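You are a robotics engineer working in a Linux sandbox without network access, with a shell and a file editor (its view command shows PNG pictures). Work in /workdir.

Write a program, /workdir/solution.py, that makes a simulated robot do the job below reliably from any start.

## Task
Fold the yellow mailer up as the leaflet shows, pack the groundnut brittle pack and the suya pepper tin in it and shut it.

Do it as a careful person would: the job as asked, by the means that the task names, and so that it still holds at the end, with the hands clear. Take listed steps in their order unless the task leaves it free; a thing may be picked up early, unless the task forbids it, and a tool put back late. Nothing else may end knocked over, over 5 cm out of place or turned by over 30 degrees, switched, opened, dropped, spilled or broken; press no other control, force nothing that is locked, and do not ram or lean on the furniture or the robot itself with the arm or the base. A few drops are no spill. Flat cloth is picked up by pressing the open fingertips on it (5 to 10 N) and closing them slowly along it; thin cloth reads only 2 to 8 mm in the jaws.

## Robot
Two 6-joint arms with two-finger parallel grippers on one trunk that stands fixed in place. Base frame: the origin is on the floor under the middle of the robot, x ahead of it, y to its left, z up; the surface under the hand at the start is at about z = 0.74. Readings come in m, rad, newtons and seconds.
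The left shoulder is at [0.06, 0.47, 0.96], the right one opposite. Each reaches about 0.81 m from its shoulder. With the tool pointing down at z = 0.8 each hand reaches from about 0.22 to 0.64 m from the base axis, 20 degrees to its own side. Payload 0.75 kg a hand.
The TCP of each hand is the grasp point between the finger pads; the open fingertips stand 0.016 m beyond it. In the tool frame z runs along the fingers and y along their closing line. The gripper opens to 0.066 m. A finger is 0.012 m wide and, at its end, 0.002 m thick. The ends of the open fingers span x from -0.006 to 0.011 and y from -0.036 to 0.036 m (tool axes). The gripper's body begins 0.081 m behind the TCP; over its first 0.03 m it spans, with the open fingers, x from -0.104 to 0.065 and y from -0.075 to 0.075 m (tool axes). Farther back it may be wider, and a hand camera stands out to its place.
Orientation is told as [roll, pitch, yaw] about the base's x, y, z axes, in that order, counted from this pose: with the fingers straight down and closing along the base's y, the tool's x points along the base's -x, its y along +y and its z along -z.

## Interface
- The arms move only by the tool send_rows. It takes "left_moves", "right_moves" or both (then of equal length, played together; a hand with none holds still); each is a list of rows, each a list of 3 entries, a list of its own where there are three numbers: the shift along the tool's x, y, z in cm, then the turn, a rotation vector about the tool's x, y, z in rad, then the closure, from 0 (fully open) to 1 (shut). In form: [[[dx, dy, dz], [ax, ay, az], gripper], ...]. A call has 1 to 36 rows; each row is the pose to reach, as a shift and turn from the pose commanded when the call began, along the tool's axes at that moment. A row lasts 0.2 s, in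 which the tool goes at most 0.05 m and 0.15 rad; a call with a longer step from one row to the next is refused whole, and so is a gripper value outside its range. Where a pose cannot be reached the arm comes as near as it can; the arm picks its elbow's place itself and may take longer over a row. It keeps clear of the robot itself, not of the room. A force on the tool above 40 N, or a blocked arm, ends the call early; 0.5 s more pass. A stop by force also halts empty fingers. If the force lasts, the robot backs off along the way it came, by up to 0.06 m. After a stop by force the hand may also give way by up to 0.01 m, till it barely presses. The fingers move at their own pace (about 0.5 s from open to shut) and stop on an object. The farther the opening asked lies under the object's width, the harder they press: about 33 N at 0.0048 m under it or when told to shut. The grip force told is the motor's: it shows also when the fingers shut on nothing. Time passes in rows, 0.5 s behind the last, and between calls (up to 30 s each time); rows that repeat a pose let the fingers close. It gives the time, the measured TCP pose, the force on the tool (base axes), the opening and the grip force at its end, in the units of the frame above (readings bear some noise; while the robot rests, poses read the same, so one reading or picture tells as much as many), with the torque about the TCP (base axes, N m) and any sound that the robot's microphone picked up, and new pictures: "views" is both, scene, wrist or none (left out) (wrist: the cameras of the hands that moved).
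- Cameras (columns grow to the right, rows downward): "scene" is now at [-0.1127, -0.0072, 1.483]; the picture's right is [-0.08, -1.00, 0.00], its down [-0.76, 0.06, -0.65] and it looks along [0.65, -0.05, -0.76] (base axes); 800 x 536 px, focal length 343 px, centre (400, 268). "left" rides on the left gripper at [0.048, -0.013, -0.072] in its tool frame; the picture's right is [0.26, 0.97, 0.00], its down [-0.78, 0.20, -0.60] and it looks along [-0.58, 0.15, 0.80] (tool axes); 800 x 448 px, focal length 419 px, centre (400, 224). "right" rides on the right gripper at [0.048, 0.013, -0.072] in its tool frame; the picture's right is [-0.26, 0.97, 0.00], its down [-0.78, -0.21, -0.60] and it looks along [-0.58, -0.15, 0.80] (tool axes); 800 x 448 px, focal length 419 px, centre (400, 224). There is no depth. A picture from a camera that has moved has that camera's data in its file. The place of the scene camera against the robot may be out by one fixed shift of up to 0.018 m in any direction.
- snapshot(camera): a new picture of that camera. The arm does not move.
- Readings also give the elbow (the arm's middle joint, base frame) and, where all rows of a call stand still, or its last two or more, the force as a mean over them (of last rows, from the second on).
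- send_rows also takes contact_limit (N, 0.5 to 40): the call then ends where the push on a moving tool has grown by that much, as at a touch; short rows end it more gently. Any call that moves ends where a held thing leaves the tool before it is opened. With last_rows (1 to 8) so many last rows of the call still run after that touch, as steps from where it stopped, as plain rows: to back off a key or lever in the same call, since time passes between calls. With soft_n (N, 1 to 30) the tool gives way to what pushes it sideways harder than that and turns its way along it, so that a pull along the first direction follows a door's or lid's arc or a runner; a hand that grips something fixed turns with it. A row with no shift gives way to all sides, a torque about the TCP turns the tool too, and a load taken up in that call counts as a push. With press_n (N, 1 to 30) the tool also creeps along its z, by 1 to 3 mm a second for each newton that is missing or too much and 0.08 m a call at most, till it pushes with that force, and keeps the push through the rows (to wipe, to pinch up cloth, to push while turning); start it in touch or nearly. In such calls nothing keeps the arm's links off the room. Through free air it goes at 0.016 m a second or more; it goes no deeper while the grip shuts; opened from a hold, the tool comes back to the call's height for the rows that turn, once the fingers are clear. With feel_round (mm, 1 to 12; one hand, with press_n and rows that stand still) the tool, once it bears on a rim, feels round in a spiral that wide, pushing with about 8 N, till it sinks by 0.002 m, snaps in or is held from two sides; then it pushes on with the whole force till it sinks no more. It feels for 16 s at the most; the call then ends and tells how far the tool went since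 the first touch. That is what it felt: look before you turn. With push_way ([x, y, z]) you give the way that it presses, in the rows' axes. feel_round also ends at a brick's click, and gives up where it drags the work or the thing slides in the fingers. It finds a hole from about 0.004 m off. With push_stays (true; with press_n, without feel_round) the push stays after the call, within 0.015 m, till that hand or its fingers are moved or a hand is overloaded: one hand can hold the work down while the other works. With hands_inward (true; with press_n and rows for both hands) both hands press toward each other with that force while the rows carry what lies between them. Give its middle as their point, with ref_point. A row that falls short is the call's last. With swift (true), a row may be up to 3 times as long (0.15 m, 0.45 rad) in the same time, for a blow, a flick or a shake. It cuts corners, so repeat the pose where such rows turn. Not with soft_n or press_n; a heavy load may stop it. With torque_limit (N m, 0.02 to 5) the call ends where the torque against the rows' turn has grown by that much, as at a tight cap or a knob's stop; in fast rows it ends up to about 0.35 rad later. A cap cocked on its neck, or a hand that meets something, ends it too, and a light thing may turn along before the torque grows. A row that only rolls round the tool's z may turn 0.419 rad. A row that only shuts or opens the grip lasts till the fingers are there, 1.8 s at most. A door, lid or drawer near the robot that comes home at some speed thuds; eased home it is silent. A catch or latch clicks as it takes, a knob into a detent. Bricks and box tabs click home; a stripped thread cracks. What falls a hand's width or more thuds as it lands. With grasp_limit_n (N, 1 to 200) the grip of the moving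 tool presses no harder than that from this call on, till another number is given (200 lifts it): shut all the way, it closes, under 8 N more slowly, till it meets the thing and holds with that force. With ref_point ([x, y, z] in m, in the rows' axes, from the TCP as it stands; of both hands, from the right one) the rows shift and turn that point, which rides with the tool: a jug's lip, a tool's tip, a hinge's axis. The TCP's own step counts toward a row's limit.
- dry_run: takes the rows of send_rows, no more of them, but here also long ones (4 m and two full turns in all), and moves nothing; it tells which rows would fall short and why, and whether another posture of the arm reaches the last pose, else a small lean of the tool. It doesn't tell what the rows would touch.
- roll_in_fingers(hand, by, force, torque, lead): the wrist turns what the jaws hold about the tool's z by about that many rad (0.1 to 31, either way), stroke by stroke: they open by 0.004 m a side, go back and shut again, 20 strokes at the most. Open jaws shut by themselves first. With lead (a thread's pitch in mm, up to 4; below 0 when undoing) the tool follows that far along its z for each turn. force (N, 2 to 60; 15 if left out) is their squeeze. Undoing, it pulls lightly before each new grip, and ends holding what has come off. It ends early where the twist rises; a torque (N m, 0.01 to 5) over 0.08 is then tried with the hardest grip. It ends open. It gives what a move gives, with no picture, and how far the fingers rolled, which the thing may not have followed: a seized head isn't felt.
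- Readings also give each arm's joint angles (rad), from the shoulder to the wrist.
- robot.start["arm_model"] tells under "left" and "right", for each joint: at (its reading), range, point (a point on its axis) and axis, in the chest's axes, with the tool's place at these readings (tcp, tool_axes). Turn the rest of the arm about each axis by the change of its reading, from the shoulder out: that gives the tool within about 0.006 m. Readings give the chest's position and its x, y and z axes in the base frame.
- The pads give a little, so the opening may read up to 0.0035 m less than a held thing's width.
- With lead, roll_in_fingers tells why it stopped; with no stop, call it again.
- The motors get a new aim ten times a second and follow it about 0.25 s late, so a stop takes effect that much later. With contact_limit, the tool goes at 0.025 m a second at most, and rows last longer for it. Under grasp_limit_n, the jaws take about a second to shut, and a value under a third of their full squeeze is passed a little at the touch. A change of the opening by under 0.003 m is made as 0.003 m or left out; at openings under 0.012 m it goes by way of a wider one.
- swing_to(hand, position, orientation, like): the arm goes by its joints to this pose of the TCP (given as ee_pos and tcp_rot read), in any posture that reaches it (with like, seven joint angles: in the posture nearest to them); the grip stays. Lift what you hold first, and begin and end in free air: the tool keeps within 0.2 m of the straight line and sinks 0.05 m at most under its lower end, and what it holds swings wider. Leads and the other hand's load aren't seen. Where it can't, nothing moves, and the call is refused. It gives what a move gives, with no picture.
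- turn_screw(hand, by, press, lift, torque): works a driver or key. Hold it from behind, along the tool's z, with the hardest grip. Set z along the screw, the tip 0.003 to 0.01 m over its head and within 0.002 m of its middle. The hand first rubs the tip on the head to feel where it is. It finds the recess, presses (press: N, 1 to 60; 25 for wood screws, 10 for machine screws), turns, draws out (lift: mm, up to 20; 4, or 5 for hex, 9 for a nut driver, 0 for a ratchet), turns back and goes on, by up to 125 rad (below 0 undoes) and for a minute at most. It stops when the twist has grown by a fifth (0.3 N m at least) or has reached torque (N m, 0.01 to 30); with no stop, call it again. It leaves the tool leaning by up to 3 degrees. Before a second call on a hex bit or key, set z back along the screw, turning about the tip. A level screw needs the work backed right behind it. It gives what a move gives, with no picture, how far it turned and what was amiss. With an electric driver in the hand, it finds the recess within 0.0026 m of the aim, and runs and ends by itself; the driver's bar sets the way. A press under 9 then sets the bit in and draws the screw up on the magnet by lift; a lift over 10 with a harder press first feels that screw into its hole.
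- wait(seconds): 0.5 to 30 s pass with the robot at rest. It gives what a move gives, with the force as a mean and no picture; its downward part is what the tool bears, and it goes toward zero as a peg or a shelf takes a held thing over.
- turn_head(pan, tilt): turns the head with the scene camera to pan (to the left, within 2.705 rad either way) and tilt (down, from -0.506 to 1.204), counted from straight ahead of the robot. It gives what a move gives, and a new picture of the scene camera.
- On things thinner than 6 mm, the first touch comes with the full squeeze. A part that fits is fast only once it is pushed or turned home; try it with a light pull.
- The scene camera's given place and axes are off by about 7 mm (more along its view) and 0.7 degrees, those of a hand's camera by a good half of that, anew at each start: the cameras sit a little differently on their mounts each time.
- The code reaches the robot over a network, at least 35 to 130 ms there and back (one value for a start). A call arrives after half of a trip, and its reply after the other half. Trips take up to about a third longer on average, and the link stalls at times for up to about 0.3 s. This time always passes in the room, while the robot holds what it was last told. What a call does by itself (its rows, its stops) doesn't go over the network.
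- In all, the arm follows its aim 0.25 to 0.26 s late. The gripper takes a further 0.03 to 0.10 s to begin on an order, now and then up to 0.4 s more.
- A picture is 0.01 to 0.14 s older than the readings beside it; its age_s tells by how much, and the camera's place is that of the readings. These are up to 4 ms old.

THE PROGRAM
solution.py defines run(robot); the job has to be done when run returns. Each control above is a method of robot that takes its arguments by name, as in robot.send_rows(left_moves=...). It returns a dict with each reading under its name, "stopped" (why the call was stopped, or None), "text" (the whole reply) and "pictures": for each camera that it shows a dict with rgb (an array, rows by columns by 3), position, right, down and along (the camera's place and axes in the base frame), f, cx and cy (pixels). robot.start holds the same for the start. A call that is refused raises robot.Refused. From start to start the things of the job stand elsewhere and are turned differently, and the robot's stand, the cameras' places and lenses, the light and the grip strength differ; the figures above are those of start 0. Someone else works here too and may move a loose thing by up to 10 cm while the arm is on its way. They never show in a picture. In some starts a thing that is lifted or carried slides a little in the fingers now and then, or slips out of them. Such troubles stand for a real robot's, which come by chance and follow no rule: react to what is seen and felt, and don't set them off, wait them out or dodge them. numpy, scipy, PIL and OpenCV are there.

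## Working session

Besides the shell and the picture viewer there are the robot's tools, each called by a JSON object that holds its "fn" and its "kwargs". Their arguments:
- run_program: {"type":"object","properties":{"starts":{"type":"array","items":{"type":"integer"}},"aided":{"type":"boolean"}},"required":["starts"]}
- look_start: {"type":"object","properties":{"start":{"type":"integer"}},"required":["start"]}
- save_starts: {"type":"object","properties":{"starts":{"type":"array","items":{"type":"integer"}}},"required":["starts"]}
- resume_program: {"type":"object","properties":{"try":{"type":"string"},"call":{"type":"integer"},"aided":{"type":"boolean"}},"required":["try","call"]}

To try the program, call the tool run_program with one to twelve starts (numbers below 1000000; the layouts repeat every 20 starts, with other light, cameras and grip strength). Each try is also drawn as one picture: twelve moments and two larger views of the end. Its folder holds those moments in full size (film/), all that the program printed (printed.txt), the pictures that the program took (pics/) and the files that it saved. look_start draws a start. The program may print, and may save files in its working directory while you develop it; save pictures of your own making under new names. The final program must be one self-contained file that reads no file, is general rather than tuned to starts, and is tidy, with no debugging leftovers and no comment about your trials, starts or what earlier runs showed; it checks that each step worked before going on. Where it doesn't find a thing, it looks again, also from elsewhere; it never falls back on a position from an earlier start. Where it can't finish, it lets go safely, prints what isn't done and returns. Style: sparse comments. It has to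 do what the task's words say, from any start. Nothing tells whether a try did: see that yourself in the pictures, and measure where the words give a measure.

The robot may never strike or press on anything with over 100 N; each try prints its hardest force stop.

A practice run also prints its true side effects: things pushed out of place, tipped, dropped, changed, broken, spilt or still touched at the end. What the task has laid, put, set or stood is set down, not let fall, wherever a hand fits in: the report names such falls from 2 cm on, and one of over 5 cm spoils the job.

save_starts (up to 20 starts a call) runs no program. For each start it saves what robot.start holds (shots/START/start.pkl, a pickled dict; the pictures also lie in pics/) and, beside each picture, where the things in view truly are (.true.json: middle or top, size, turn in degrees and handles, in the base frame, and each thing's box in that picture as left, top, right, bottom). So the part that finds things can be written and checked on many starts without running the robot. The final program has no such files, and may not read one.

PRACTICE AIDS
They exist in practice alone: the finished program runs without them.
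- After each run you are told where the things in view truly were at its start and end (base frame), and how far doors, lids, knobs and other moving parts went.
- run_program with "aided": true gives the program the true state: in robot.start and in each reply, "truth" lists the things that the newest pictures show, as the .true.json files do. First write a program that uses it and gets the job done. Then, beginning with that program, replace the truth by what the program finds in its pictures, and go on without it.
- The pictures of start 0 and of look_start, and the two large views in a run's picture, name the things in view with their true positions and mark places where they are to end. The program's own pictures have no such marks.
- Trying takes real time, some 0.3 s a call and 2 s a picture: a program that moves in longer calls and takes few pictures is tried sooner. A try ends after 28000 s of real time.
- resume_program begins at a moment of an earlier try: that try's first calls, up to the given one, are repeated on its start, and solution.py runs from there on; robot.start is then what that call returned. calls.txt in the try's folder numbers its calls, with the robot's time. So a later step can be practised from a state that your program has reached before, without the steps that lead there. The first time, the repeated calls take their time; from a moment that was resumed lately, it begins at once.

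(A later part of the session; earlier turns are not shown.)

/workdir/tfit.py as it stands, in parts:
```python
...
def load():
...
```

```bash
cd /workdir; cat p1.py lib.py build.py; tail -20 e4.py
```

```text
class Hinge:
    def __init__(s,box,at,out): s.box,s.p,s.out=box,vec(*at,1.5),vec(*out,0)
    def radial(s,a): return s.out*cos(a)+Z*sin(a)
    def at(s,a,r,off=1.5,along=0*Z): return s.box.at(*(s.p+r*s.radial(a)+off*s.radial(a-90)+along))
def G(j,tag,arm,*w,**k):
    T(tag)
    if not j.go(arm,*w,**k): j.scene(); raise Failed(tag)
def pry(j,arm,at,out,length,closing,top=40,lean=10,force=6,n=2):
    h=Hinge(j.box,at,out); o=j.way(*h.out)
    R=j.tool(h.out*sin(lean)+Z*cos(lean),(*closing,0)); arm.finger=np.sign(o@R[:,1])
    e=lambda a:h.at(a,length)
    G(j,'pre',arm,To(e(0)+7*o+100*Z,R,0.,0*Z),To(e(0)+7*o+8*Z),step=35)
    G(j,'in',arm,To(e(0)+7*o),To(load=-3*Z),To(e(0)),To(load=-force*o-3*Z),step=4,rest=1)
    G(j,'lift',arm,*[To(e(a),load=-force*j.way(*h.radial(a))) for a in np.linspace(0,top,n+1)[1:]],step=48)
    G(j,'ease',arm,To(load=0*Z),To(h.at(top,length+10)),To(e(0)+10*o+35*Z),step=15,views='wrist')

def hand(j,arm,out,aft,psi):
    t=lambda a:np.tan(np.radians(a)); s=-arm.side; z=-vec(s*t(out),t(aft),1)
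    return j.box.R@axes(z,np.cross(z,vec(s*cos(psi),sin(psi),0)))
def pin(j,arm,x,y,force,R,via=None):
    arm.finger=0; p=j.box.at(x,y,12)
    G(j,'over',arm,To(p+(125*Z+j.way(-arm.side*30,0,0) if via is None else j.way(*via)),R,1.),To(p),step=35)
    G(j,'pin',arm,To(j.box.at(x,y,4.5)),To(load=-force*Z),step=5)
def name(s,w): return ('right' if s>0 else 'left')+(' back' if w>0 else ' front')+' ear'
def spatula(j,arm,other,w,top,hold=0):
    s=-arm.side
    for i in range(3):
        pry(j,arm,(95*s,86*w),(s,0),53.8,(-1,0))
        if now(name(s,w))>8: break
    h=Hinge(j.box,(0,59*w),(0,w)); az=16*(w<0); back=vec(s*sin(58)*cos(az),sin(58)*sin(az),cos(58))
    B=lambda a:back if w<0 else turn(X,0.6*a+12)@back
    Q=lambda a:j.tool(B(a),s*h.radial(a+90))
    P=lambda x,y,z:j.box.at(x*s,y*w,z)
    at=lambda a,x,r=48.5-1.5*w:h.at(a,r,1.5,x*s*X)
    n=lambda a:j.way(*h.radial(a+90)); inw=j.way(-s,0,0)
    G(j,'tilt',arm,To(P(162,90,35),Q(0)),To(P(160,90,6)),step=25)
    G(j,'under',arm,To(P(140,97,5)),To(P(104,106.5-1.5*w,5)),step=10,views='both')
    G(j,'wedge',arm,To(P(96,107.5-1.5*w,4.5),load=4*Z+5*inw),To(P(88,107.5-1.5*w,7),load=7*Z+8*inw),To(at(15,84),Q(15),load=7*n(15)+4*inw),step=5,rest=1,views='both')
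    aa=np.linspace(15,top,5)[1:]; pl=other.load.copy()
    T('up')
    if not j.move({arm:[To(at(a,82),Q(a),load=4*n(a)+2*inw) for a in aa],other:[To(load=pl+j.way(0,3*w*sin(a),0)) for a in aa]},step=8,rest=1+hold,views='both'): raise Failed('up')
    e=0.5*top-16
    T('out'); j.move({arm:[To(at(top-20,82),Q(top-20),load=0*Z),To(at(e+5,86),Q(e+12)),To(at(e,100)+j.way(*B(e+12))*30),To(at(e,175)+10*Z),To(at(e,175)+60*Z)],other:[To(load=pl)]},step=15,views='both')

def ear(j,arm,w,top=135):
    s=-arm.side; a=now('back wall' if w>0 else 'front wall'); h=Hinge(j.box,(0,59*w),(0,w)); arm.finger=0
    at=lambda f,rho=40,d=6,r=22:h.at(a,r,d*cos(f)-rho*sin(f),s*X*(95+rho*cos(f)+d*sin(f)))
    R0,Rm,R1=[hand(j,arm,*e) for e in (EB if w>0 else EF)]
    bl=lambda f:blend(R0,Rm,f/80) if f<=80 else blend(Rm,R1,(f-80)/50)
    key=('r' if s>0 else 'l')+('b' if w>0 else 'f')+'e'
    G(j,'e0',arm,To(at(0,42,22,28)-R0[:,2]*70+20*Z,R0,1.),step=35)
    G(j,'e1',arm,To(at(0,42,22,28)),step=25)
    for ff in ((30,60),(90,110,top)):
        assume(**{key:ff[-1]})
        G(j,'e%d'%ff[-1],arm,*[To(at(f),bl(f),load=1.5*unit(at(f+1)-at(f))) for f in ff],step=15,rest=1,views='scene')
    G(j,'eb',arm,*[To(at(f),bl(f),load=0*Z) for f in (120,90,60)],To(at(45,55)-R0[:,2]*30),To(at(45,55)-R0[:,2]*80+20*Z),step=20,views='scene')
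EB=((48,-2,-70),(50,-15,-30),(52,-29,-30)); EF=((10,-6,90),(20,2,75),(30,10,60))
def blend(A,B,f): return rotm(rotv(B@A.T)*np.clip(f,0,1))@A
def fork_pin(j,arm,x,force=14,lean=20):
    arm.finger=0; R=hand(j,arm,lean,-2,180); a=now('front wall'); top=j.box.at(x,-59-45*cos(a),45); up=-R[:,2]
    G(j,'over',arm,To(top+up*70+20*Z,R,0.45),To(top+up*15),step=35)
    G(j,'fork',arm,To(j.box.at(x,-60,25)+j.way(*(j.box.R.T@up*[1,0,0]))*20),To(j.box.at(x,-59.5,10),grip=0.86),step=12,rest=2)
    G(j,'pin',arm,To(j.box.at(x,-59.5,4.5)),To(load=-force*Z),To(grip=1.),step=5,rest=2)
def unfork(j,arm):
    p,R=arm.aim
    G(j,'unfork',arm,To(grip=0.6),step=8,rest=2); G(j,'off',arm,To(load=0*Z),To(p+6*Z),To(p-R[:,2]*130),step=20)
def lever(j,arm,other,top=146,hold=20):
    s=-arm.side; h=Hinge(j.box,(0,59),(0,1)); a0=now('back wall'); arm.finger=0
    Q=hand(j,arm,62,-8,0)
    at=lambda a,x=66,off=10:h.at(a,200,off,x*s*X)
    G(j,'pre',arm,To(at(a0,150,30)+40*Z,Q,1.),To(at(a0,120,30)),To(at(a0,66,30)),step=30)
    assume(B=135)
    G(j,'lever',arm,*[To(at(a)) for a in (a0+10,60,75,90,105,120,130,138,top)],step=20,rest=1,views='scene')
    j.take(j.robot.wait(seconds=hold)); j.scene(); assume(B=78)
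    G(j,'back',arm,*[To(at(a)) for a in (130,110,90,70,58)],To(at(58,170)),step=25,views='scene')
def side(s): return 'right' if s>0 else 'left'
def edge_z(s):
    R,t=fold(LOG.angles())[side(s)+' inner wall']; return (R@vec(232*s,0,0)+t)[2]
def raise_flap(j,arm,y=0):
    s=-arm.side; k=side(s)[0]; P=lambda x,z:j.box.at(x*s,y,z); H=lambda o,a=0:hand(j,arm,o,a,-90); F=lambda x,z:j.way(x*s,0,z)
    R=H(10); arm.finger=np.sign(F(1,0)@R[:,1])
    for i in range(3):
        G(j,'pre',arm,To(P(240,130),R,0.,0*Z),To(P(240,8)),step=35)
        G(j,'in',arm,To(P(239.5,0)),To(load=F(0,-3)),To(P(232.5,0)),To(load=F(-6,-3)),step=4,rest=1)
        G(j,'curl',arm,To(P(230.7,23),load=F(-6,-1)),To(P(225,46),load=F(-5.6,-2)),To(P(203,56),H(17),load=F(-4,-1)),To(P(180,72),H(28),load=F(-2,0)),step=48,swivel=8.5,views='both')
        if MOCK or now(side(s)+' outer wall')>10: break
    assume(**{k+'o':88})
    G(j,'s1',arm,To(P(148,100),H(45)),To(P(108,112)),To(P(85,113),load=F(-3,0)),step=15,rest=1,views='scene')
    assume(**{k+'o':45})
    G(j,'s2',arm,To(P(108,112),load=0*Z),To(P(148,100)),To(P(185,85)),To(P(250,80)),step=25,views='scene')
def front_ear(j,arm):
    s=-arm.side; k=side(s)[0]+'fe'; R=hand(j,arm,20,0,180); P=lambda x,y,z=25:j.box.at(x*s,y,z); arm.finger=np.sign(j.way(0,1,0)@R[:,1])
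    G(j,'f0',arm,To(P(160,-88,110),R,0.21,0*Z),To(P(132,-88)),step=30)
    assume(**{k:90})
    G(j,'f1',arm,To(P(130,-62)),To(P(120,-35)),To(P(98,-18),load=j.way(-s,0,0)),step=12,rest=1,views='both')
    assume(**{k:150})
    G(j,'f2',arm,To(P(72,-24)),To(P(62,-36),load=j.way(0,-1.5,0)),step=12,rest=1,views='both')
    G(j,'f3',arm,To(P(62,-53),grip=0.85,load=0*Z),step=12,rest=4,views='both')
    assume(**{k:90})
    G(j,'f4',arm,To(P(62,-36),grip=0.21),To(P(75,-22)),To(P(100,-18)),To(P(118,-22)),To(P(150,-22,110)),step=15,views='both')
def back_ear(j,arm,top=168):
    s=-arm.side; k=side(s)[0]+'be'; h=Hinge(j.box,(95*s,86),(s,0)); o=j.way(s,0,0); H=lambda o:hand(j,arm,o,0,-90); R=H(10); arm.finger=np.sign(o@R[:,1])
    e=lambda a:h.at(a,53.8); n=lambda a:j.way(*h.radial(a+90))
    for i in range(3):
        G(j,'pre',arm,To(e(0)+7*o+120*Z,R,0.,0*Z),To(e(0)+7*o+8*Z),step=35)
        G(j,'in',arm,To(e(0)+7*o),To(load=-3*Z),To(e(0)),To(load=-6*o-3*Z),step=4,rest=1)
        G(j,'lift',arm,*[To(e(a),load=-6*j.way(*h.radial(a))) for a in (20,40)],To(h.at(58,45),H(16),load=-3*o),To(h.at(80,39),H(22),load=1.5*n(80)),step=48,swivel=8.5,views='both')
        if MOCK or now(name(s,1))>20: break
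    assume(**{k:top})
    G(j,'over',arm,*[To(h.at(a,36),load=2*n(a)) for a in (105,130,150,top)],step=12,rest=3,views='both')
    assume(**{k:90})
    G(j,'back',arm,*[To(h.at(a,37),load=0*Z) for a in (150,125,100,75)],To(h.at(72,40)+100*Z+20*o),step=15,views='both')
def nod(j,arm,deg,load):
    p,R=arm.aim; c=j.box.at(0,59,1.5); Q=turn(j.way(1,0,0),deg)
    G(j,'nod',arm,To(c+Q@(p-c),Q@R,load=-load*Z),step=10,rest=1,views='scene')
def roll(j,arm,y=-5,other=None):
    s=-arm.side; k=side(s)[0]; P=lambda x,z:j.box.at(x*s,y,z); H=lambda o,a=0:hand(j,arm,o,a,-90); F=lambda x,z:j.way(x*s,0,z)
    arm.finger=-np.sign(F(1,0)@arm.aim[1][:,1])
    G(j,'r0',arm,To(P(250,110),H(45),0.09),To(P(228,70)),step=25)
    assume(**{k+'o':92})
    G(j,'r1',arm,To(P(178,60)),To(P(150,72)),To(P(125,82)),To(P(100,85),load=F(-3,0)),step=15,rest=1,views='scene')
    assume(**{k+'t':22,k+'i':18})
    G(j,'r2',arm,To(P(88,85),load=F(-7,-2)),To(P(82,80),load=F(-7,-6)),step=10,rest=1,views='scene')
    assume(**{k+'t':90,k+'i':10})
    G(j,'r3',arm,To(P(83,72),load=F(-3,-14)),step=8)
    if other: nod(j,other,-4.5,5)
    G(j,'r3',arm,To(P(82,61),load=F(0,-15)),step=8,rest=2,views='scene')
    j.take(j.robot.wait(seconds=20)); j.scene()
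    assume(**{k+'t':90,k+'i':20})
    G(j,'r4',arm,To(P(72,57),H(30,-15),load=F(-3,-8)),To(P(60,49),H(12,-26),load=F(-1,-5)),step=10,rest=1,views='scene')
    assume(**{k+'t':90,k+'i':60})
    G(j,'r5',arm,To(P(59,36),H(3,-28),0.2,F(0,-2)),To(P(66,24),H(0,-28),0.4,F(0,-1)),step=10,rest=1,views='scene')
    assume(**{k+'t':88,k+'i':84})
    G(j,'r7',arm,To(P(76,12),grip=0.55,load=0*Z),step=10,rest=2,views='both')
    arm.finger=0
def click(j,arm):
    s=-arm.side; P=lambda z:j.box.at(93*s,-5,z)
    G(j,'shut',arm,To(P(12),grip=1.),step=30,rest=5,views='both')
def unroll(j,arm):
    s=-arm.side
    G(j,'open',arm,To(grip=0.4,load=0*Z),step=12,rest=2,views='both',grasp_limit_n=200)
    G(j,'up',arm,To(j.box.at(90*s,-30,100)),step=25,views='both')
def hold_ear(j,arm,press=18,r=33,rho=36):
    s=-arm.side; h=Hinge(j.box,(95*s,59),(0,1)); arm.finger=0; a0=0 if MOCK else now('back wall')
    at=lambda a:h.at(a,r,-rho); tang=lambda a:unit(at(a+1)-at(a))
    for i in range(5):
        f0=14; a1=a0+f0+42; last=a0>=33
        if last: a1=94; f0=min(a1-a0-33,18)
        H=lambda a:hand(j,arm,0,f0-(a-a0),90)
        assume(B=a0)
        G(j,'h0',arm,To(at(a0)+60*Z,H(a0),0.6,0*Z),To(at(a0)),step=25,swivel=8)
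        G(j,'h1',arm,To(grip=1.),rest=3,views='both')
        a1=min(a1,94); aa=np.linspace(a0,a1,5)[1:]
        for a in aa if MOCK else ():
            assume(B=a); G(j,'h2',arm,To(at(a),H(a)))
        G(j,'h2',arm,*[To(at(a),H(a),load=3*tang(a)-3*Z) for a in aa if not MOCK or a==a1],step=8,swivel=4,rest=1,views='both')
        if last: break
        a2=0.53*a1-8; assume(B=a2)
        G(j,'h3',arm,*[To(at(a),H(a),load=0*Z) for a in np.linspace(a1,a2+3,3)[1:]],step=12)
        G(j,'h4',arm,To(grip=0.6),rest=2,views='both')
        G(j,'h5',arm,To(at(a2)+60*Z),step=25)
        a0=a2 if MOCK else now('back wall')
    G(j,'h6',arm,To(load=-press*Z),step=8,rest=1,views='both')
def unpin(j,arm):
    p,R=arm.aim; G(j,'unpin',arm,To(load=0*Z),To(p+15*Z),To(p-R[:,2]*130),step=30)
def lid_back(j,arm,top=32,r=158):
    s=-arm.side; arm.finger=0; R=hand(j,arm,15,-42,90)
    at=lambda f,off=1.5:j.box.at(30*s,57+r*sin(f)-off*cos(f),66+r*cos(f)+off*sin(f))
    G(j,'b0',arm,To(at(0,40)+j.way(60*s,0,0),R,1.,0*Z),To(at(0,25)),step=30)
    G(j,'b1',arm,*[To(at(f),load=2.5*unit(at(f+1)-at(f))) for f in np.linspace(0,top,4)],step=12,rest=2,views='scene')
    G(j,'b2',arm,To(at(10),load=0*Z),To(at(0,35)),To(at(0,40)+j.way(120*s,0,0)),step=25,views='scene')
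def ridge(j,arm,force=22):
    s=-arm.side; arm.finger=0; R=hand(j,arm,6,-15,-10); P=lambda z:j.box.at(92*s,-3,z)
    G(j,'p0',arm,To(P(115),R,0.7,0*Z),To(P(76)),step=25)
    G(j,'p1',arm,To(P(69)),To(P(67),load=-force*Z),step=6,rest=2,views='both'); LOG([ (k,v) for k,v in j.reply.items() if 'sound' in k or 'hear' in k])
    G(j,'p2',arm,To(P(70),load=0*Z),To(P(125)),step=25,views='scene')
def let_go(j,arm):
    G(j,'g0',arm,To(load=0*Z),To(grip=0.6),step=12,rest=2); p,R=arm.aim
    G(j,'g1',arm,To(p-R[:,2]*110),step=25)
def G2(j,tag,paths,**k):
    T(tag)
    if not j.move(paths,**k): j.scene(); raise Failed(tag)
LH=vec(0,60,66.4)
def lid_axes(l): return vec(0,-sin(l),cos(l)),vec(0,-cos(l),-sin(l))
def wings(j,rho=30,r=76,lean=12,end=56):
    l0=now('lid')
    def at(arm,f,l,up=0,grip=None,press=0):
        s=-arm.side; u,n=lid_axes(l); w=s*X*cos(f)+n*sin(f); back=u*cos(lean)+w*sin(lean)
        return To(j.box.at(*(LH+86.9*s*X+rho*w+r*u+up*back)),j.box.R@axes(-back,np.cross(-back,w)),grip,-press*j.way(*u))
    both=lambda *rows:{a:[at(a,*r) for r in rows] for a in j.arms}
    for a in j.arms: a.finger=0
    G2(j,'w0',both((0,l0,60,0.45)),step=30)
    G2(j,'w1',both((0,l0,0)),step=15,views='both')
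    G2(j,'w2',both((0,l0,0,1.)),rest=3)
    for f,l in ((30,l0+4),(62,l0+8),(96,0)):
        assume(lw=f,rw=f,lid=l); G2(j,'w3',both((f-15,l,0,1.,2),(f,l,0,1.,2)),step=10,swivel=5,rest=1,views='scene')
    for f,l in ((96,20),(96,40),(93,end)):
        assume(lw=f,rw=f,lid=l); G2(j,'w4',both((f,l-10,0,1.,4),(f,l,0,1.,4)),step=10,swivel=4,rest=1,views='scene')
    G2(j,'w5',both((90,end,0,1.,0),(88,end,0,0.75,0)),step=10,rest=2,views='scene')
    G2(j,'w6',both((88,end,70)),step=20,views='scene')
def start(robot):
    if BLOB: return restore(Job,robot,BLOB)
    j=Job(Counted(robot)); LOG.truth(robot.start)
    j.survey(); LOG.place=j.box; LOG('true',LOG.true_place().values)
    j.move({a:[To(*j.rest_pose(a))] for a in j.arms})
    j.err=j.box.values-LOG.true_place().values
    checkpoint(j,'cal'); return j
def resync(j):
    j.scene(); j.box=Place(*(LOG.true_place().values+j.__dict__.get('err',vec(1,2.9,0)))); LOG.place=j.box
def O(j,z,y): return j.box.R@axes(vec(*z),vec(*y))
def T(s): LOG.tag=s
def hold(j,a,x,y,R,f=6):
    a.finger=0
    T('over'); j.go(a,To(j.box.at(x,y,90),R,1.),To(j.box.at(x,y,12)))
    T('hold'); j.go(a,To(j.box.at(x,y,4.5)),To(load=-f*Z),step=4,rest=1)
def now(n): return LOG.T['yellow mailer '+n]['now']
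def rest(j,*arms): j.move({a:[To(*j.rest_pose(a),0.,0*Z)] for a in arms or j.arms},step=40)
MOCK=False
def assume(**k):
    if MOCK:
        inv={v:n for n,v in SHORT.items()}
        if LOG.A is None: LOG.A=LOG.angles()
        LOG.A.update({inv[a]:b for a,b in k.items()})
def now(n): return LOG.angles()[n]
import sys,glob,base64
# build.py expfile [run_prefix checkpoint]
src=''.join(open('src/'+f).read() for f in ('a_core.py','dbg.py','b_vision.py','c_task.py','d_fold.py'))
e=open('lib.py').read()+open(sys.argv[1]).read(); blob=''
if len(sys.argv)>2:
    R=sorted(glob.glob('runs/'+sys.argv[2]+'*'))[-1]; b=open(f'{R}/state_{sys.argv[3]}.pkl','rb').read(); blob=base64.b64encode(b).decode()
    print(R,[l for l in open(R+'/log.txt') if l.startswith('== checkpoint '+sys.argv[3]+' ')])
open('solution.py','w').write(src+'_reg()\nBLOB=%r\n'%blob+e+'''
_run=run
def run(robot):
    try: _run(robot)
    except Failed as e: LOG('FAILED',e)
''')
compile(open('solution.py').read(),'s','exec')
    l0=now('lid')
    def at(arm,f,l,up=0,grip=None,press=0):
        s=-arm.side; u,n=lid_axes(l); w=s*X*cos(f)+n*sin(f); back=u*cos(lean)+w*sin(lean)
        return To(j.box.at(*(LH+86.9*s*X+rho*w+r*u+up*back)),j.box.R@axes(-back,np.cross(-back,w)),grip,-press*j.way(*u))
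    both=lambda *rows:{a:[at(a,*r) for r in rows] for a in j.arms}
    for a in j.arms: a.finger=0
    G2(j,'w0',both((0,l0,60,0.45)),step=30)
    G2(j,'w1',both((0,l0,0)),step=15,views='both')
    G2(j,'w2',both((0,l0,0,1.)),rest=3)
    for f,l in ((30,l0+4),(62,l0+8),(96,0)):
        assume(lw=f,rw=f,lid=l); G2(j,'w3',both((f-15,l,0,1.,2),(f,l,0,1.,2)),step=10,swivel=5,rest=1,views='scene')
    for f,l in ((96,20),(96,40),(93,end)):
        assume(lw=f,rw=f,lid=l); G2(j,'w4',both((f,l-10,0,1.,4),(f,l,0,1.,4)),step=10,swivel=4,rest=1,views='scene')
    G2(j,'w5',both((90,end,0,1.,0),(88,end,0,0.75,0)),step=10,rest=2,views='scene')
    G2(j,'w6',both((88,end,70)),step=20,views='scene')
def run(robot):
    j=start(robot); L,R=j.arms
    assume(rt=83,ri=96,lt=83,li=96,lo=90,ro=90)
    wings(j); rest(j); resync(j); checkpoint(j,'wings')
    j.take(j.robot.wait(seconds=15)); j.scene()
```

```bash
cd /workdir; cat src/b_vision.py src/c_task.py src/d_fold.py; cat mock.py; cat sh.py lg
```

```text
# ---------------------------------------------------------------- pictures

class View:
    """A picture and the pose of its camera: R turns base axes into camera axes, t is its place."""

    def __init__(self, picture, pose=None):
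        self.rgb = picture["rgb"]
        self.f = picture["f"]
        self.centre = vec(picture["cx"], picture["cy"]) - 0.5
        self.R, self.t = pose or (nearest_rotation([picture["right"], picture["down"], picture["along"]]),
                                  vec(*picture["position"]) * 1000)
        self.soft = cv2.GaussianBlur(self.rgb.astype(np.float32), (0, 0), 0.7)
        self.yellow = self.soft[..., 1] - self.soft[..., 2]

    def project(self, points, pose=None):
        R, t = pose or (self.R, self.t)
        c = (points - t) @ R.T
        return c[..., :2] / np.maximum(c[..., 2:], 1) * self.f + self.centre

    def depth(self, points):
        return (points - self.t) @ self.R[2]

    def inside(self, pixels, margin=4):
        high, wide = self.yellow.shape
        return (pixels.min(-1) > margin) & (pixels[..., 0] < wide - 1 - margin) & (pixels[..., 1] < high - 1 - margin)

    def on_plane(self, pixels, z):
        rays = np.c_[(np.atleast_2d(pixels) - self.centre) / self.f, np.ones(len(np.atleast_2d(pixels)))] @ self.R
        return self.t + rays * ((z - self.t[2]) / rays[:, 2:])

    def across(self, points, along, outward):
        """Pixels of edge points, and the unit directions that cross the edges outward there."""
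        pixels = self.project(points)
        tangent = self.project(points + along) - pixels
        normal = tangent[:, ::-1] * [1, -1] / (np.linalg.norm(tangent, axis=1, keepdims=True) + 1e-9)
        return pixels, normal * np.sign(((self.project(points + outward) - pixels) * normal).sum(1, keepdims=True))


def find_drops(image, pixels, normals, reach, cap=np.inf, blind=None):
    """Along each normal, the offset in pixels and the height of the best drop in the image."""
    s = np.arange(-reach - 1, reach + 1.1, 0.5)
    where = (pixels[:, None] + normals[:, None] * s[:, None])[..., ::-1].transpose(2, 0, 1)
    profile = map_coordinates(image, where, order=1, mode="nearest")
    drop, s = profile[:, :-4] - profile[:, 4:], s[2:-2]
    if blind is not None:
        drop *= 1 - map_coordinates(blind, where, order=0, mode="nearest")[:, 2:-2]
    k = np.clip(np.argmax(np.minimum(drop, cap) * (1 - 0.3 * np.abs(s) / reach), 1), 1, len(s) - 2)
    a, b, c = (drop[np.arange(len(k)), k + i] for i in (-1, 0, 1))
    return s[k] + 0.5 * np.clip(0.5 * (a - c) / np.minimum(a - 2 * b + c, -1e-6), -1, 1), b


def shifted(pose, d):
    return pose[0] @ rotm(-d[3:]), pose[1] + d[:3]


def difference(pose, origin):
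    return np.r_[pose[1] - origin[1], rotv(pose[0].T @ origin[0])]


def pull_camera(view, points, targets, normals, usable, scale, origin, stiffness):
    """Moves the camera so that the points fall on their target edges. Gives the misses and the information matrix."""
    steps = np.diag([.01] * 3 + [1e-5] * 3)
    for _ in range(3):
        pixels = view.project(points)
        miss = ((targets - pixels) * normals).sum(1)
        J = np.array([((view.project(points, shifted((view.R, view.t), d)) - pixels) * normals).sum(1) / d.sum()
                      for d in steps]).T
        weight = usable / (1 + (miss / scale) ** 2) ** 2
        info = J.T @ (J * weight[:, None])
        d = np.linalg.solve(info + np.diag(stiffness),
                            J.T @ (weight * miss) - stiffness * difference((view.R, view.t), origin))
        view.R, view.t = shifted((view.R, view.t), d)
    return ((targets - view.project(points)) * normals).sum(1), info


FINGER_EDGES = np.array([[[-1.56, 0.03, 16], [-18.98, 4.73, -34]],
                         [[-2.1, 0.01, 16], [6.5, 0.08, 16]],
                         [[8.24, 2.25, 16], [16.56, 18.94, -24]]])


def find_mount(pictures, mount, width):
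    """The hand camera's pose on its gripper, from the outline of the open fingers."""
    view = View(dict(pictures[0], rgb=np.max([p["rgb"] for p in pictures], 0)), mount)
    red = view.soft[..., 0]
    points, along, outward = [], [], []
    for side in (1, -1):
        for a, b in (FINGER_EDGES + [0, width / 2, 0]) * [1, side, 1]:
            for f in np.linspace(.08, .9, 12):
                points.append(a + f * (b - a))
                along.append(unit(b - a))
                outward.append(unit(points[-1] - [2, side * (width / 2 + 2), -5]))
    points, along, outward = np.array(points), np.array(along), np.array(outward)
    for reach in (45, 30, 20, 12, 8, 5, 4, 4):
        pixels, normals = view.across(points, along, outward)
        offset, drop = find_drops(-np.log(red + 25) if reach > 4 else -red / 60, pixels, normals, reach)
        usable = (drop > 0.2) & view.inside(pixels, 6)
        miss, _ = pull_camera(view, points, pixels + normals * offset[:, None], normals, usable, max(1, reach / 3), mount,
                              max(reach ** 2 / 8, 1) / vec(4, 4, 4, .007, .007, .007) ** 2)
    return (view.R, view.t), (usable & (np.abs(miss) < 2)).mean()


# ---------------------------------------------------------------- the flat blank

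# The right half, seen from above: x to the right from the middle of the base, y toward the lid.
OUTLINE = np.array([
    (0, -112.5), (8.1, -114.8), (10.5, -123.4), (95, -123.6), (95, -121.6), (123.5, -119.8), (148.8, -106), (149, -65.8),
    (144.2, -61.8), (144, -60.4), (163.3, -60.5), (163.2, -56.5), (232.5, -53.5), (232.7, -41), (235.8, -39), (235.8, -22),
    (232.5, -20), (232.5, 20), (235.8, 22), (235.8, 39), (232.5, 41), (232.4, 53.6), (163.3, 56.8), (163.3, 60.8),
    (144, 60.8), (143.9, 62.1), (148.7, 66.1), (148.8, 106.2), (123.8, 120.1), (94.9, 122), (92.7, 127.3), (98.5, 128.9),
    (110.8, 135.8), (122.8, 147.4), (133.4, 161.1), (142, 175), (142.1, 212.1), (87.3, 231.5), (87.1, 238.4), (82, 238.4),
    (81.9, 280), (77.5, 287.7), (72.5, 293.2), (62.8, 296.8), (0, 296.8)])
BLANK = np.r_[OUTLINE, OUTLINE[-2:0:-1] * [-1, 1]]
SLOT = np.array([(88.6, 18.8), (88.6, 43.4), (93, 43.4), (93, 18.8)])
SLOTS = [(SLOT * [sx, sy])[::sx * sy] for sx in (1, -1) for sy in (1, -1)]


# Each panel: its parent, a point of its crease, the way it lies from there when flat, and its corners.
PANELS = {
    "base": (None, (0, 0), (0, 0), [(-98.2, -59), (98.2, -59), (98.2, 59), (-98.2, 59)]),
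    "front wall": ("base", (0, -59), (0, -1), [(95, -59), (-95, -59), *BLANK[-3:], *OUTLINE[:4]]),
    "back wall": ("base", (0, 59), (0, 1), [(-95, 59), (95, 59), (95, 123.9), (-95, 123.9)]),
    "lid": ("back wall", (0, 123.9), (0, 1), [(-86.9, 123.9), (86.9, 123.9), (86.9, 238.4), (-86.9, 238.4)]),
    "tuck flap": ("lid", (0, 238.4), (0, 1), BLANK[39:50])}
for _side, _s in (("right", 1), ("left", -1)):
    for _name, _parent, _x, _corners in (
            ("front ear", "front wall", 95, [(95, -62), *OUTLINE[4:9]]),
            ("back ear", "back wall", 95, [(95, 62), *OUTLINE[25:30]]),
            ("lid wing", "lid", 86.9, [(86.9, 126.6), *OUTLINE[30:38]]),
            ("outer wall", "base", 98.2, [(98.2, 60.6), (98.2, -60.6), (163.3, -60.6), (163.3, 60.6)]),
            ("wall top", _side + " outer wall", 163.3, [(163.3, 56.7), (163.3, -56.7), (170.1, -56.4), (170.1, 56.4)]),
            ("inner wall", _side + " wall top", 170.1, [(170.1, 56.4), (170.1, -56.4), *OUTLINE[12:22]])):
        PANELS[f"{_side} {_name}"] = _parent, (_s * _x, 0), (_s, 0), (np.array(_corners) * [_s, 1])[::_s]


def fold(angles):
    """For each panel, the rotation and the shift that take it from the flat blank to where these angles put it."""
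    frames = {"base": (np.eye(3), np.zeros(3))}
    for name, (parent, point, out, _) in PANELS.items():
        if parent:
            R, t = frames[parent]
            Q, point = turn(np.cross(vec(*out, 0), Z), angles.get(name, 0)), vec(*point, CARD / 2)
            frames[name] = R @ Q, t + R @ (point - Q @ point)
    return frames


def edge_samples(polygon, spacing=3.0):
    points, along = [], []
    for a, b in zip(polygon, np.roll(polygon, -1, 0)):
        length = np.linalg.norm(b - a)
        count = int((length - 3) / spacing)
        for f in (np.arange(count) + 0.5) / max(count, 1):
            points.append(a + unit(b - a) * (1.5 + f * (length - 3)))
            along.append(unit(b - a))
    return np.array(points).reshape(-1, 2), np.array(along).reshape(-1, 2)


class Place:
    """Where the mailer's base lies on the table."""

    def __init__(self, x, y, yaw):
        self.values = vec(x, y, yaw)
        self.origin, self.R = vec(x, y, TABLE), turn(Z, yaw)

    def at(self, *p):
        return self.origin + self.R @ vec(*p)

    def points(self, local):
        return self.origin + np.asarray(local, float) @ self.R.T

    def local(self, p):
        return (p - self.origin) @ self.R


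def search_blank(view):
    """The rough place of the flat blank, by sliding its outline over the picture as seen from above."""
    cell = 4.0
    xs, ys = np.arange(-100, 1000, cell), np.arange(-640, 640, cell)
    grid = np.stack([*np.meshgrid(xs, ys), np.full((len(ys), len(xs)), TABLE + CARD)], -1)
    pixels = view.project(grid).astype(np.float32)
    soft = cv2.remap(view.soft, pixels[..., 0], pixels[..., 1], cv2.INTER_LINEAR)
    yellow = soft[..., 1] - soft[..., 2]
    middle = (np.abs(grid[..., 0] - 400) < 250) & (np.abs(grid[..., 1]) < 300)
    level = np.percentile(yellow[middle], 92)
    colourless = soft.max(2) - soft.min(2) < 0.2 * level
    evidence = np.where(yellow > 0.6 * level, 1, np.where(colourless, 0, -1)).astype(np.float32)
    best = (0, None)
    for yaw in range(-180, 180, 3):
        shape = np.zeros((171, 171), np.float32)
        cv2.fillPoly(shape, [np.int32(BLANK @ turn(Z, yaw)[:2, :2].T / cell * 16 + 85 * 16)], 1, shift=4)
        _, score, _, (i, j) = cv2.minMaxLoc(cv2.filter2D(evidence, -1, shape, borderType=cv2.BORDER_CONSTANT))
        if score / shape.sum() > best[0]:
            best = score / shape.sum(), Place(xs[i], ys[j], yaw)
    return best


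def fit_blank(view, place, reaches):
    """Corrects the view's camera pose by the blank's edges. Gives the information matrix, and how many edge points fit."""
    samples = [edge_samples(polygon) for polygon in [BLANK] + SLOTS]
    flat, along = (np.vstack([s[k] for s in samples]) for k in (0, 1))
    outer = np.arange(len(flat)) < len(samples[0][0])
    points = place.points(np.c_[flat, np.full(len(flat), CARD)])
    along = np.c_[along, np.zeros(len(flat))] @ place.R.T
    level = np.percentile(view.yellow, 98)
    dark = (view.soft.max(2) < 0.42 * level + 10).astype(np.uint8)
    dark = cv2.dilate(cv2.morphologyEx(dark, cv2.MORPH_OPEN, np.ones((9, 9))), np.ones((9, 9)))
    origin = view.R, view.t
    for reach in reaches:
        coarse = reach > 8
        pixels, normals = view.across(points, along, np.cross(along, Z))
        offset, drop = find_drops(view.yellow, pixels, normals, reach, 0.3 * level if coarse else np.inf, dark)
        usable = (view.depth(points) > 30) & view.inside(pixels) & (drop > 0.15 * level) & (outer | (not coarse))
        miss, info = pull_camera(view, points, pixels + normals * offset[:, None], normals, usable, max(0.6, reach / 4),
                                 origin, (reach ** 2 / 4 if coarse else 0.1) / vec(10, 10, 10, .05, .05, .05) ** 2)
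    return info, (usable & (np.abs(miss) < 1)).sum()


def whitener(info, floor):
    return np.linalg.cholesky(np.linalg.inv(np.linalg.inv(info / 2 + 1e-6 * np.eye(6)) + np.diag(floor ** 2))).T


def calibrate(shots, mounts, place):
    """Finds joint offsets, camera mounts and the blank's place from hand pictures (arm, joints, view, place, info)."""
    arms = list(mounts)
    floor = vec(1, 1, 1, .0025, .0025, .0025)
    weights = [whitener(shot[4], floor) for shot in shots]
    spread = np.tile(np.r_[.008, .008, .012, .03, .03, .04, .7, .7, .7, .006, .006, .006], len(arms))

    def apply(x):
        for arm, part in zip(arms, (x[3:] * spread).reshape(-1, 12)):
            arm.offset, arm.mount = part[:6], shifted(mounts[arm], part[6:])
        return Place(*(place.values + x[:3]))

    def misses(x):
        now = apply(x)
        out = []
        for (arm, joints, view, then, _), weight in zip(shots, weights):
            R, t = arm.camera(joints)
            back = then.R @ now.R.T
            out.append(weight @ difference((R @ back.T, then.origin + back @ (t - now.origin)), (view.R, view.t)))
        return np.array(out)

    x, trust = np.zeros(3 + len(spread)), np.ones(len(shots))
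    for _ in range(3):
        x = least_squares(lambda v: np.r_[(misses(v) * trust[:, None]).ravel(), v[:3] / [12, 12, 2], v[3:]], x,
                          max_nfev=5).x
        size = np.linalg.norm(misses(x), axis=1)
        trust = 1 / (1 + (size / 6) ** 2)
    return apply(x), size


# ---------------------------------------------------------------- the job

class Job(Rig):

    def rest_pose(self, arm):
        return vec(330, 330 * arm.side, 930), turn(Z, -45 * arm.side) @ DOWN

    def scene(self):
        reply = self.robot.snapshot(camera="scene")
        LOG(self.robot.n, "snap", LOG.truth(reply))  #DBG
        return View(reply["pictures"]["scene"], self.head)

    def survey(self):
        """Finds the blank, and by it how the arms and the cameras truly stand."""
        for arm in self.arms:
            self.swing(arm, *self.rest_pose(arm))
        overview = View(self.take(self.robot.turn_head(pan=0.0, tilt=0.95))["pictures"]["scene"])
        score, place = search_blank(overview)
        LOG("blank", score, place.values)  #DBG
        taken = {arm: [] for arm in self.arms}
        middle = place.at(0, 40, 0)
        for x, y, z, yaw, inward, forward in ((-20, 200, 860, -60, 0, 0), (60, 170, 840, -110, 20, 10), (-30, 150, 830, -20, 20, -10),
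                                              (110, 150, 850, -150, 15, 15), (0, 130, 820, -80, 40, 0), (-50, 140, 850, 15, 5, 0),
                                              (20, 120, 810, -125, 30, -10)):
            paths = {}
            for arm in self.arms:
                s = arm.side
                p = vec(0.5 * (middle[0] + 350) + x, 0.5 * middle[1] + s * y, z)
                paths[arm] = [To(p, turn(X, -s * inward) @ turn(Y, -forward) @ turn(Z, s * yaw) @ DOWN)]
            self.move(paths, rest=1, views="wrist")
            for arm in self.arms:
                taken[arm].append((arm.joints, self.reply["pictures"][arm.name]))
        mounts = {}
        for arm in self.arms:
            arm.mount, quality = find_mount([picture for _, picture in taken[arm]], arm.mount, arm.width)
            mounts[arm] = arm.mount
            LOG("mount", quality, arm.mount[1])  #DBG
        guess = place
        for reaches in ((60, 45, 35, 25, 18, 12, 8, 5, 4, 3), (18, 12, 8, 5, 4, 3)):
            shots = []
            for arm in self.arms:
                for joints, picture in taken[arm]:
                    view = View(picture, arm.camera(joints))
                    info, count = fit_blank(view, place, reaches)
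                    LOG(arm.name, count)  #DBG
                    if count > 60:
                        shots.append((arm, joints, view, place, info))
            place, sizes = calibrate(shots, mounts, guess)
            LOG("cal", place.values, sizes, [np.degrees(a.offset) for a in self.arms])  #DBG
        for arm in self.arms:
            arm.q = arm.q + arm.offset
        fit_blank(overview, place, (16, 12, 8, 5, 3, 2))
        self.head = overview.R, overview.t
        self.box = place


    # ------------------------------------------------------------ helpers in the mailer's frame

    def tool(self, back, closing):
        """Orientation with the hand standing toward `back` from its fingertips, both given in the mailer's axes."""
        return self.box.R @ axes(-vec(*back), vec(*closing))

    def way(self, *v):
        return self.box.R @ vec(*v)

    def hold_base(self, arm, x, y, force=6.0, lean=(25, 0)):
        """Pins the base to the table with the shut fingertips."""
        arm.finger = 0
        R = self.tool((-arm.side * sin(lean[0]), sin(lean[1]), cos(lean[0])), (0, -arm.side, 0))
        LOG.tag = "over"  #DBG
        self.go(arm, To(self.box.at(x - arm.side * 30, y, 130), R, 1.0), To(self.box.at(x, y, 12)), step=35)
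        LOG.tag = "hold"  #DBG
        self.go(arm, To(self.box.at(x, y, 4.5)), To(load=-force * Z), step=5)

    def lift_off(self, arm, height=130):
        LOG.tag = "off"  #DBG
        p, R = arm.aim
        self.go(arm, To(load=0 * Z), To(p + 15 * Z), To(p - R[:, 2] * (height - (p[2] - TABLE)) / -R[2, 2]), step=30)

    def drag(self, goal):
        """One stroke: both hands press on the flat blank and slide it toward the goal."""
        start = self.box
        change = goal.values - start.values
        change /= max(1, abs(change[2]) / 35, np.linalg.norm(change[:2]) / 170)
        places = [Place(*(start.values + f * change)) for f in np.linspace(0, 1, 7)]
        spots = {}
        for arm in self.arms:
            def cost(spot):
                track = np.array([place.at(*spot) for place in places])
                reach = np.linalg.norm((track - arm.points[0])[:, :2], axis=1).max()
                return max(reach, 480) + 4 * max(0, 275 - track[:, 0].min())
            spots[arm] = min((vec(-arm.side * x, y, 4.5) for x, y in ((131, 0), (122, 90), (122, -90), (112, 185))), key=cost)
            arm.finger = 0
        over = lambda arm, place: (place.at(*spots[arm]), self.slanted(arm, place.at(*spots[arm])))
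        first = {arm: over(arm, start) for arm in self.arms}
        self.move({arm: [To(p + 80 * Z, R, 1.0), To(p + 8 * Z)] for arm, (p, R) in first.items()}, step=35)
        self.move({arm: [To(p), To(load=-5 * Z)] for arm, (p, R) in first.items()}, step=5)
        paths = {}
        for arm in self.arms:
            pull = 2.5 * unit(places[-1].at(*spots[arm]) - first[arm][0] + 1e-3) + self.way(-arm.side, 0, 0)
            paths[arm] = [To(load=pull - 5 * Z)] + [To(*over(arm, place)) for place in places[1:]]
        self.move(paths, step=8, rest=2)
        self.move({arm: [To(load=0 * Z), To(arm.aim[0] + 25 * Z), To(*self.rest_pose(arm), 0.0)] for arm in self.arms}, step=30)

    def slanted(self, arm, p):
        """Fingers down, leaning toward the arm's own side as far as the reach asks for."""
        out = (p - arm.points[0]) * [1, 1, 0]
        lean = np.clip((np.linalg.norm(out) - 490) / 4, 20, 42)
        back = unit(unit(-out) + Y * arm.side)
        return axes(-back * sin(lean) - Z * cos(lean), Y)

    def pry(self, arm, hinge, out, length, closing, top=48, lean=10):
        """Presses one open finger against a flat panel's edge and takes it up by friction."""
        hinge, out = vec(*hinge, 1.5), vec(*out, 0)
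        R = self.tool(out * sin(lean) + Z * cos(lean), (*closing, 0))
        arm.finger = np.sign(self.box.R @ out @ R[:, 1])
        radial = lambda angle: out * cos(angle) + Z * sin(angle)
        edge = lambda angle: self.box.at(*(hinge + length * radial(angle) + 1.5 * radial(angle - 90)))
        clear = self.way(*out) * 7
        LOG.tag = "pre"  #DBG
        self.go(arm, To(edge(0) + clear + 100 * Z, R, 0.0, 0 * Z), To(edge(0) + clear + 8 * Z), step=35)
        LOG.tag = "in"  #DBG
        self.go(arm, To(edge(0) + clear), To(load=-3 * Z), To(edge(0)), To(load=-8 * self.way(*out) - 2.5 * Z), step=4, rest=1)
        LOG.tag = "lift"  #DBG
        self.go(arm, *[To(edge(a), load=-8 * self.way(*radial(a))) for a in np.arange(8, top + 1, 8)], step=12, views="wrist")
        LOG.tag = "ease"  #DBG
        self.go(arm, To(load=0 * Z), To(edge(top) + 10 * self.way(*radial(top))), To(edge(0) + clear + 35 * Z),
                To(edge(0) + clear + 4 * Z), step=15, views="wrist")

    def fold_flat(self, arm, hinge, out, length, radius, force, end_tool):
        """Goes under a panel that stands a little open, folds it right over and presses the crease."""
        hinge, out = vec(*hinge, 1.5), vec(*out, 0)
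        radial = lambda angle: out * cos(angle) + Z * sin(angle)
        at = lambda angle, r, off=1.5: self.box.at(*(hinge + r * radial(angle) + off * radial(angle - 90)))
        start_tool = arm.aim[1]
        blend = lambda f: rotm(rotv(end_tool @ start_tool.T) * f) @ start_tool
        LOG.tag = "over"  #DBG
        self.go(arm, To(at(0, length - 10, -2)), To(at(25, radius)), *[To(at(a, radius)) for a in (45, 65, 85)],
                *[To(at(a, radius, 2), blend(min(1, (a - 85) / 60)), min(1, (a - 85) / 60)) for a in (105, 125, 145, 160, 172)],
                To(load=-force * Z), step=12, rest=2, views="wrist")
        LOG.tag = "release"  #DBG
        self.go(arm, To(load=0 * Z), *[To(at(a, radius, 2)) for a in (160, 140, 120, 100, 80)], To(at(75, length + 40)), step=15)

    def crease_back_ear(self, arm):
        s = -arm.side
        self.pry(arm, (95 * s, 86), (s, 0), 53.8, (-1, 0))
        self.fold_flat(arm, (95 * s, 86), (s, 0), 53.8, 36, 6, self.tool((s * sin(22), 0, cos(22)), (-1, 0, 0)))

    def crease_front_wall(self, arm):
        s = -arm.side
        self.pry(arm, (40 * s, -59), (0, -1), 64.5, (0, s), lean=6)
        self.fold_flat(arm, (40 * s, -59), (0, -1), 64.5, 48, 12, self.tool((s * sin(15), -sin(10), 1), (0, s, 0)))

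    def crease_front_ear(self, arm):
        s = -arm.side
        R = self.tool((s * sin(10), 0, cos(10)), (0, s, 0))
        arm.finger = s
        at = lambda x, y, z=42: self.box.at(s * x, y, z)
        LOG.tag = "pre"  #DBG
        self.go(arm, To(at(128, -85, 120), R, 0.0), To(at(128, -82)), step=30)
        LOG.tag = "round"  #DBG
        self.go(arm, *[To(at(*p)) for p in ((128, -58), (122, -40), (105, -28), (85, -27), (68, -33), (62, -42, 38))], step=10, views="wrist")
        arm.finger = 0
        LOG.tag = "pinch"  #DBG
        self.go(arm, To(at(62, -58, 35), grip=1.0), step=10, rest=4, views="wrist")
        LOG.tag = "open"  #DBG
        self.go(arm, To(grip=0.6), To(at(62, -58, 90)), step=10, views="wrist")

    def raise_side(self, arm):
        s = -arm.side
        self.pry(arm, (167 * s, -5), (s, 0), 65.5, (-1, 0))
        at = lambda x, z: self.box.at(s * x, -5, z)
        R = self.tool((s * sin(35), 0, cos(35)), (-1, 0, 0))
        LOG.tag = "sweep"  #DBG
        self.go(arm, To(at(222, 6)), To(at(205, 25), R), To(at(180, 42)), To(at(150, 48)), To(at(120, 50)), To(at(102, 52)), step=12, views="wrist")
        LOG.tag = "top"  #DBG
        self.go(arm, To(at(100, 75)), To(at(90, 92)), To(at(70, 92)), To(at(55, 78)), step=12, views="wrist")
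        LOG.tag = "back"  #DBG
        self.go(arm, To(at(75, 100)), To(at(120, 105)), To(at(180, 95)), To(at(230, 90)), step=15, views="wrist")
# mock.py : runs solution.py's run() against a perfect robot (angles from LOG.A if the experiment sets it)
import sys,os,numpy as np
src=open('solution.py').read(); g={'__name__':'sol0'}; exec(compile(src,'solution.py','exec'),g)
LOG=g['LOG']; Rig=g['Rig']; Job=g['Job']
class Bot:
    start={}; Refused=Exception
    def __getattr__(s,k):
        def f(**kw):
            r={'stopped':None,'text':'','clock':0,'left_wrist_force':[0,0,0],'right_wrist_force':[0,0,0]}
            return r
        return f
def take(self,reply):
    self.reply=reply
    for a in self.arms: a.joints=a.q-a.offset; a.width=66*(1-a.grip)
    return reply
Rig.take=take; Job.scene=lambda s:None
LOG.f=sys.stdout; g['MOCK']=True; g['checkpoint']=lambda *a:None
_n=LOG.note
def note(rig,tag,arms):
    LOG.n+=1; t='%s '%(LOG.tag or tag); LOG.tag=''
    t+=' '.join('%s=%.0f'%(k,v) for k,v in LOG.gap.items() if v<(2 if 'fing' in k else 12)); LOG.gap={}
    print(t,*{w[:4]:w for w in sorted(LOG.warn,reverse=True)}.values(),*[a.name[0]+str(np.round(a.q,1)) for a in arms]); LOG.warn=set()
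LOG.note=note
g['run'](Bot())
import sys,glob,os
from mont import *
# sh.py run|last cols scale kind[:i,j,k | :a-b]   (indices into the list of that kind's pictures)
R=sys.argv[1]
R=sorted(glob.glob('runs/*'))[-1] if R=='last' else sorted(glob.glob('runs/'+R+'*'))[-1]
cols=int(sys.argv[2]); sc=float(sys.argv[3])
if os.path.exists('m1.png'): os.remove('m1.png')
N={'r':'right','l':'left','s':'scene','a':'*'}; fs=[]
for i in sys.argv[4:]:
    al=[f for f in sorted(glob.glob(f'{R}/pics/*_{N[i[0]]}.png')) if '/000_' not in f]
    fs+=al if len(i)==1 else sum([eval('al[%s]'%k) if ':' in k else [al[int(k)]] for k in i[1:].split(',')],[])
ims=[]
for f in fs:
    im=cv2.imread(f)
    if 'scene' in f: im=cv2.resize(im[150:374,200:600],None,fx=2,fy=2,interpolation=cv2.INTER_CUBIC)
    cv2.putText(im,os.path.basename(f)[:5],(5,30),0,1,(255,255,255),2); ims.append(im)
mont(ims,cols,'m1.png',sc)
#!/bin/bash
R=$(ls -d /workdir/runs/* | tail -1); [ -n "$1" ] && R=$(ls -d /workdir/runs/$1* | tail -1)
grep -v '^left [0-9]\|^right [0-9]' $R/log.txt | cut -c1-${2:-230}; grep -i -A12 traceback $R/printed.txt
```

```bash
cd /workdir; ls runs/046_start12 runs/046_start12/film; ls runs/046_start12/pics | tail; tail -5 runs/046_start12/log.txt | cut -c1-300
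```

```text
runs/046_start12:
calls.txt
film
film.png
log.txt
pics
printed.txt
solution.py
state_flap.pkl
state_right.pkl
state_roll.pkl
state_tray.pkl

runs/046_start12/film:
00_321s.png
01_371s.png
02_380s.png
03_404s.png
04_409s.png
05_416s.png
06_440s.png
07_444s.png
08_448s.png
09_451s.png
10_459s.png
11_469s.png
214_scene.json
214_scene.png
216_left.json
216_left.png
216_scene.json
216_scene.png
217_scene.json
217_scene.png
221_scene.json
221_scene.png
167 move |L p(-342 -23 192) e(2 2 2) F(3 5 -0) w66   
168 unpin |R p(63 -21 130) e(-0 -1 -2) F(-3 4 -4) w0   
169 move |R p(314 -58 192) e(-1 0 2) F(-2 5 -1) w66   
170 snap 
== checkpoint tray call 170 t 468.4
```

View /workdir/runs/046_start12/film/11_469s.png

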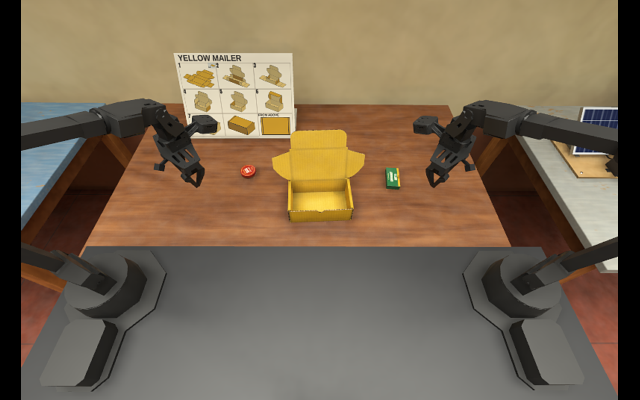

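```bash
cd /workdir; python3 - <<'E'
import pickle,json,glob
f=sorted(glob.glob('shots/12/pics/*scene*true.json'))
print(f)
d=json.load(open(f[0]))
for t in (d if isinstance(d,list) else d.get('things',d)): print(t)
E
```

```text
['shots/12/pics/000_scene.true.json']
{'name': 'yellow mailer', 'centre': [0.306, 0.016, 0.741], 'size': [0.196, 0.118, 0.003], 'yaw': -81.0, 'tilt': 0, 'foot_top_z': [0.74, 0.743], 'box': [311, 237, 404, 299]}
{'name': 'groundnut brittle pack', 'centre': [0.485, -0.273, 0.749], 'size': [0.085, 0.045, 0.019], 'yaw': -5.0, 'tilt': 0, 'foot_top_z': [0.74, 0.759], 'box': [447, 180, 469, 209]}
{'name': 'yellow mailer inside', 'top': [0.309, 0.016, 0.743], 'size': [0.152, 0.091], 'yaw': -81.0}
{'name': 'suya pepper tin', 'centre': [0.513, 0.244, 0.749], 'size': [0.054, 0.054, 0.019], 'yaw': 33.0, 'tilt': 0, 'foot_top_z': [0.74, 0.759], 'box': [249, 197, 272, 218]}
{'name': 'yellow mailer left back ear', 'centre': [0.375, 0.15, 0.741], 'handles': [[0.367, 0.17, 0.741]], 'moves': 'turns', 'axis': [0.99, 0.16, 0.0], 'pivot': [0.381, 0.124, 0.741], 'now': 0.0, 'shut_open': [90.0, 0.0], 'box': [286, 236, 312, 261]}
{'name': 'yellow mailer left lid wing', 'centre': [0.467, 0.155, 0.741], 'handles': [[0.475, 0.181, 0.741]], 'moves': 'turns', 'axis': [0.99, 0.16, 0.0], 'pivot': [0.469, 0.131, 0.741], 'now': 0.0, 'shut_open': [90.0, 0.0], 'box': [282, 203, 310, 235]}
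{'name': 'yellow mailer right outer wall', 'centre': [0.327, -0.113, 0.741], 'moves': 'turns', 'axis': [-0.99, -0.16, 0.0], 'pivot': [0.322, -0.081, 0.741], 'now': -0.0, 'shut_open': [90.0, 0.0], 'box': [389, 230, 430, 276]}
{'name': 'yellow mailer left outer wall', 'centre': [0.284, 0.145, 0.741], 'moves': 'turns', 'axis': [0.99, 0.16, 0.0], 'pivot': [0.289, 0.113, 0.741], 'now': -0.0, 'shut_open': [90.0, 0.0], 'box': [283, 257, 321, 306]}
{'name': 'yellow mailer right wall top', 'centre': [0.333, -0.149, 0.741], 'moves': 'turns', 'axis': [-0.99, -0.16, 0.0], 'pivot': [0.332, -0.145, 0.741], 'now': 0.0, 'shut_open': [90.0, 0.0], 'box': [414, 231, 432, 268]}
{'name': 'yellow mailer back wall', 'centre': [0.396, 0.031, 0.741], 'moves': 'turns', 'axis': [0.16, -0.99, 0.0], 'pivot': [0.364, 0.025, 0.741], 'now': -0.0, 'shut_open': [90.0, 0.0], 'box': [307, 217, 388, 256]}
{'name': 'yellow mailer left wall top', 'centre': [0.278, 0.18, 0.741], 'moves': 'turns', 'axis': [0.99, 0.16, 0.0], 'pivot': [0.279, 0.177, 0.741], 'now': 0.0, 'shut_open': [90.0, 0.0], 'box': [281, 265, 291, 306]}
{'name': 'yellow mailer right inner wall', 'centre': [0.339, -0.184, 0.741], 'handles': [[0.343, -0.208, 0.741]], 'moves': 'turns', 'axis': [-0.99, -0.16, 0.0], 'pivot': [0.333, -0.152, 0.741], 'now': 0.0, 'shut_open': [90.0, 0.0], 'box': [416, 225, 456, 267]}
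{'name': 'yellow mailer right back ear', 'centre': [0.414, -0.089, 0.741], 'handles': [[0.414, -0.11, 0.741]], 'moves': 'turns', 'axis': [-0.99, -0.16, 0.0], 'pivot': [0.412, -0.063, 0.741], 'now': 0.0, 'shut_open': [90.0, 0.0], 'box': [381, 216, 407, 236]}
{'name': 'yellow mailer lid', 'centre': [0.485, 0.045, 0.741], 'moves': 'turns', 'axis': [0.16, -0.99, 0.0], 'pivot': [0.428, 0.036, 0.741], 'now': -0.0, 'shut_open': [90.0, 0.0], 'box': [302, 186, 377, 234]}
{'name': 'yellow mailer left inner wall', 'centre': [0.273, 0.215, 0.741], 'handles': [[0.269, 0.239, 0.741]], 'moves': 'turns', 'axis': [0.99, 0.16, 0.0], 'pivot': [0.278, 0.184, 0.741], 'now': 0.0, 'shut_open': [90.0, 0.0], 'box': [253, 266, 289, 310]}
{'name': 'yellow mailer right front ear', 'centre': [0.236, -0.119, 0.741], 'handles': [[0.244, -0.138, 0.741]], 'moves': 'turns', 'axis': [-0.99, -0.16, 0.0], 'pivot': [0.23, -0.093, 0.741], 'now': -0.0, 'shut_open': [90.0, 0.0], 'box': [403, 272, 431, 291]}
```

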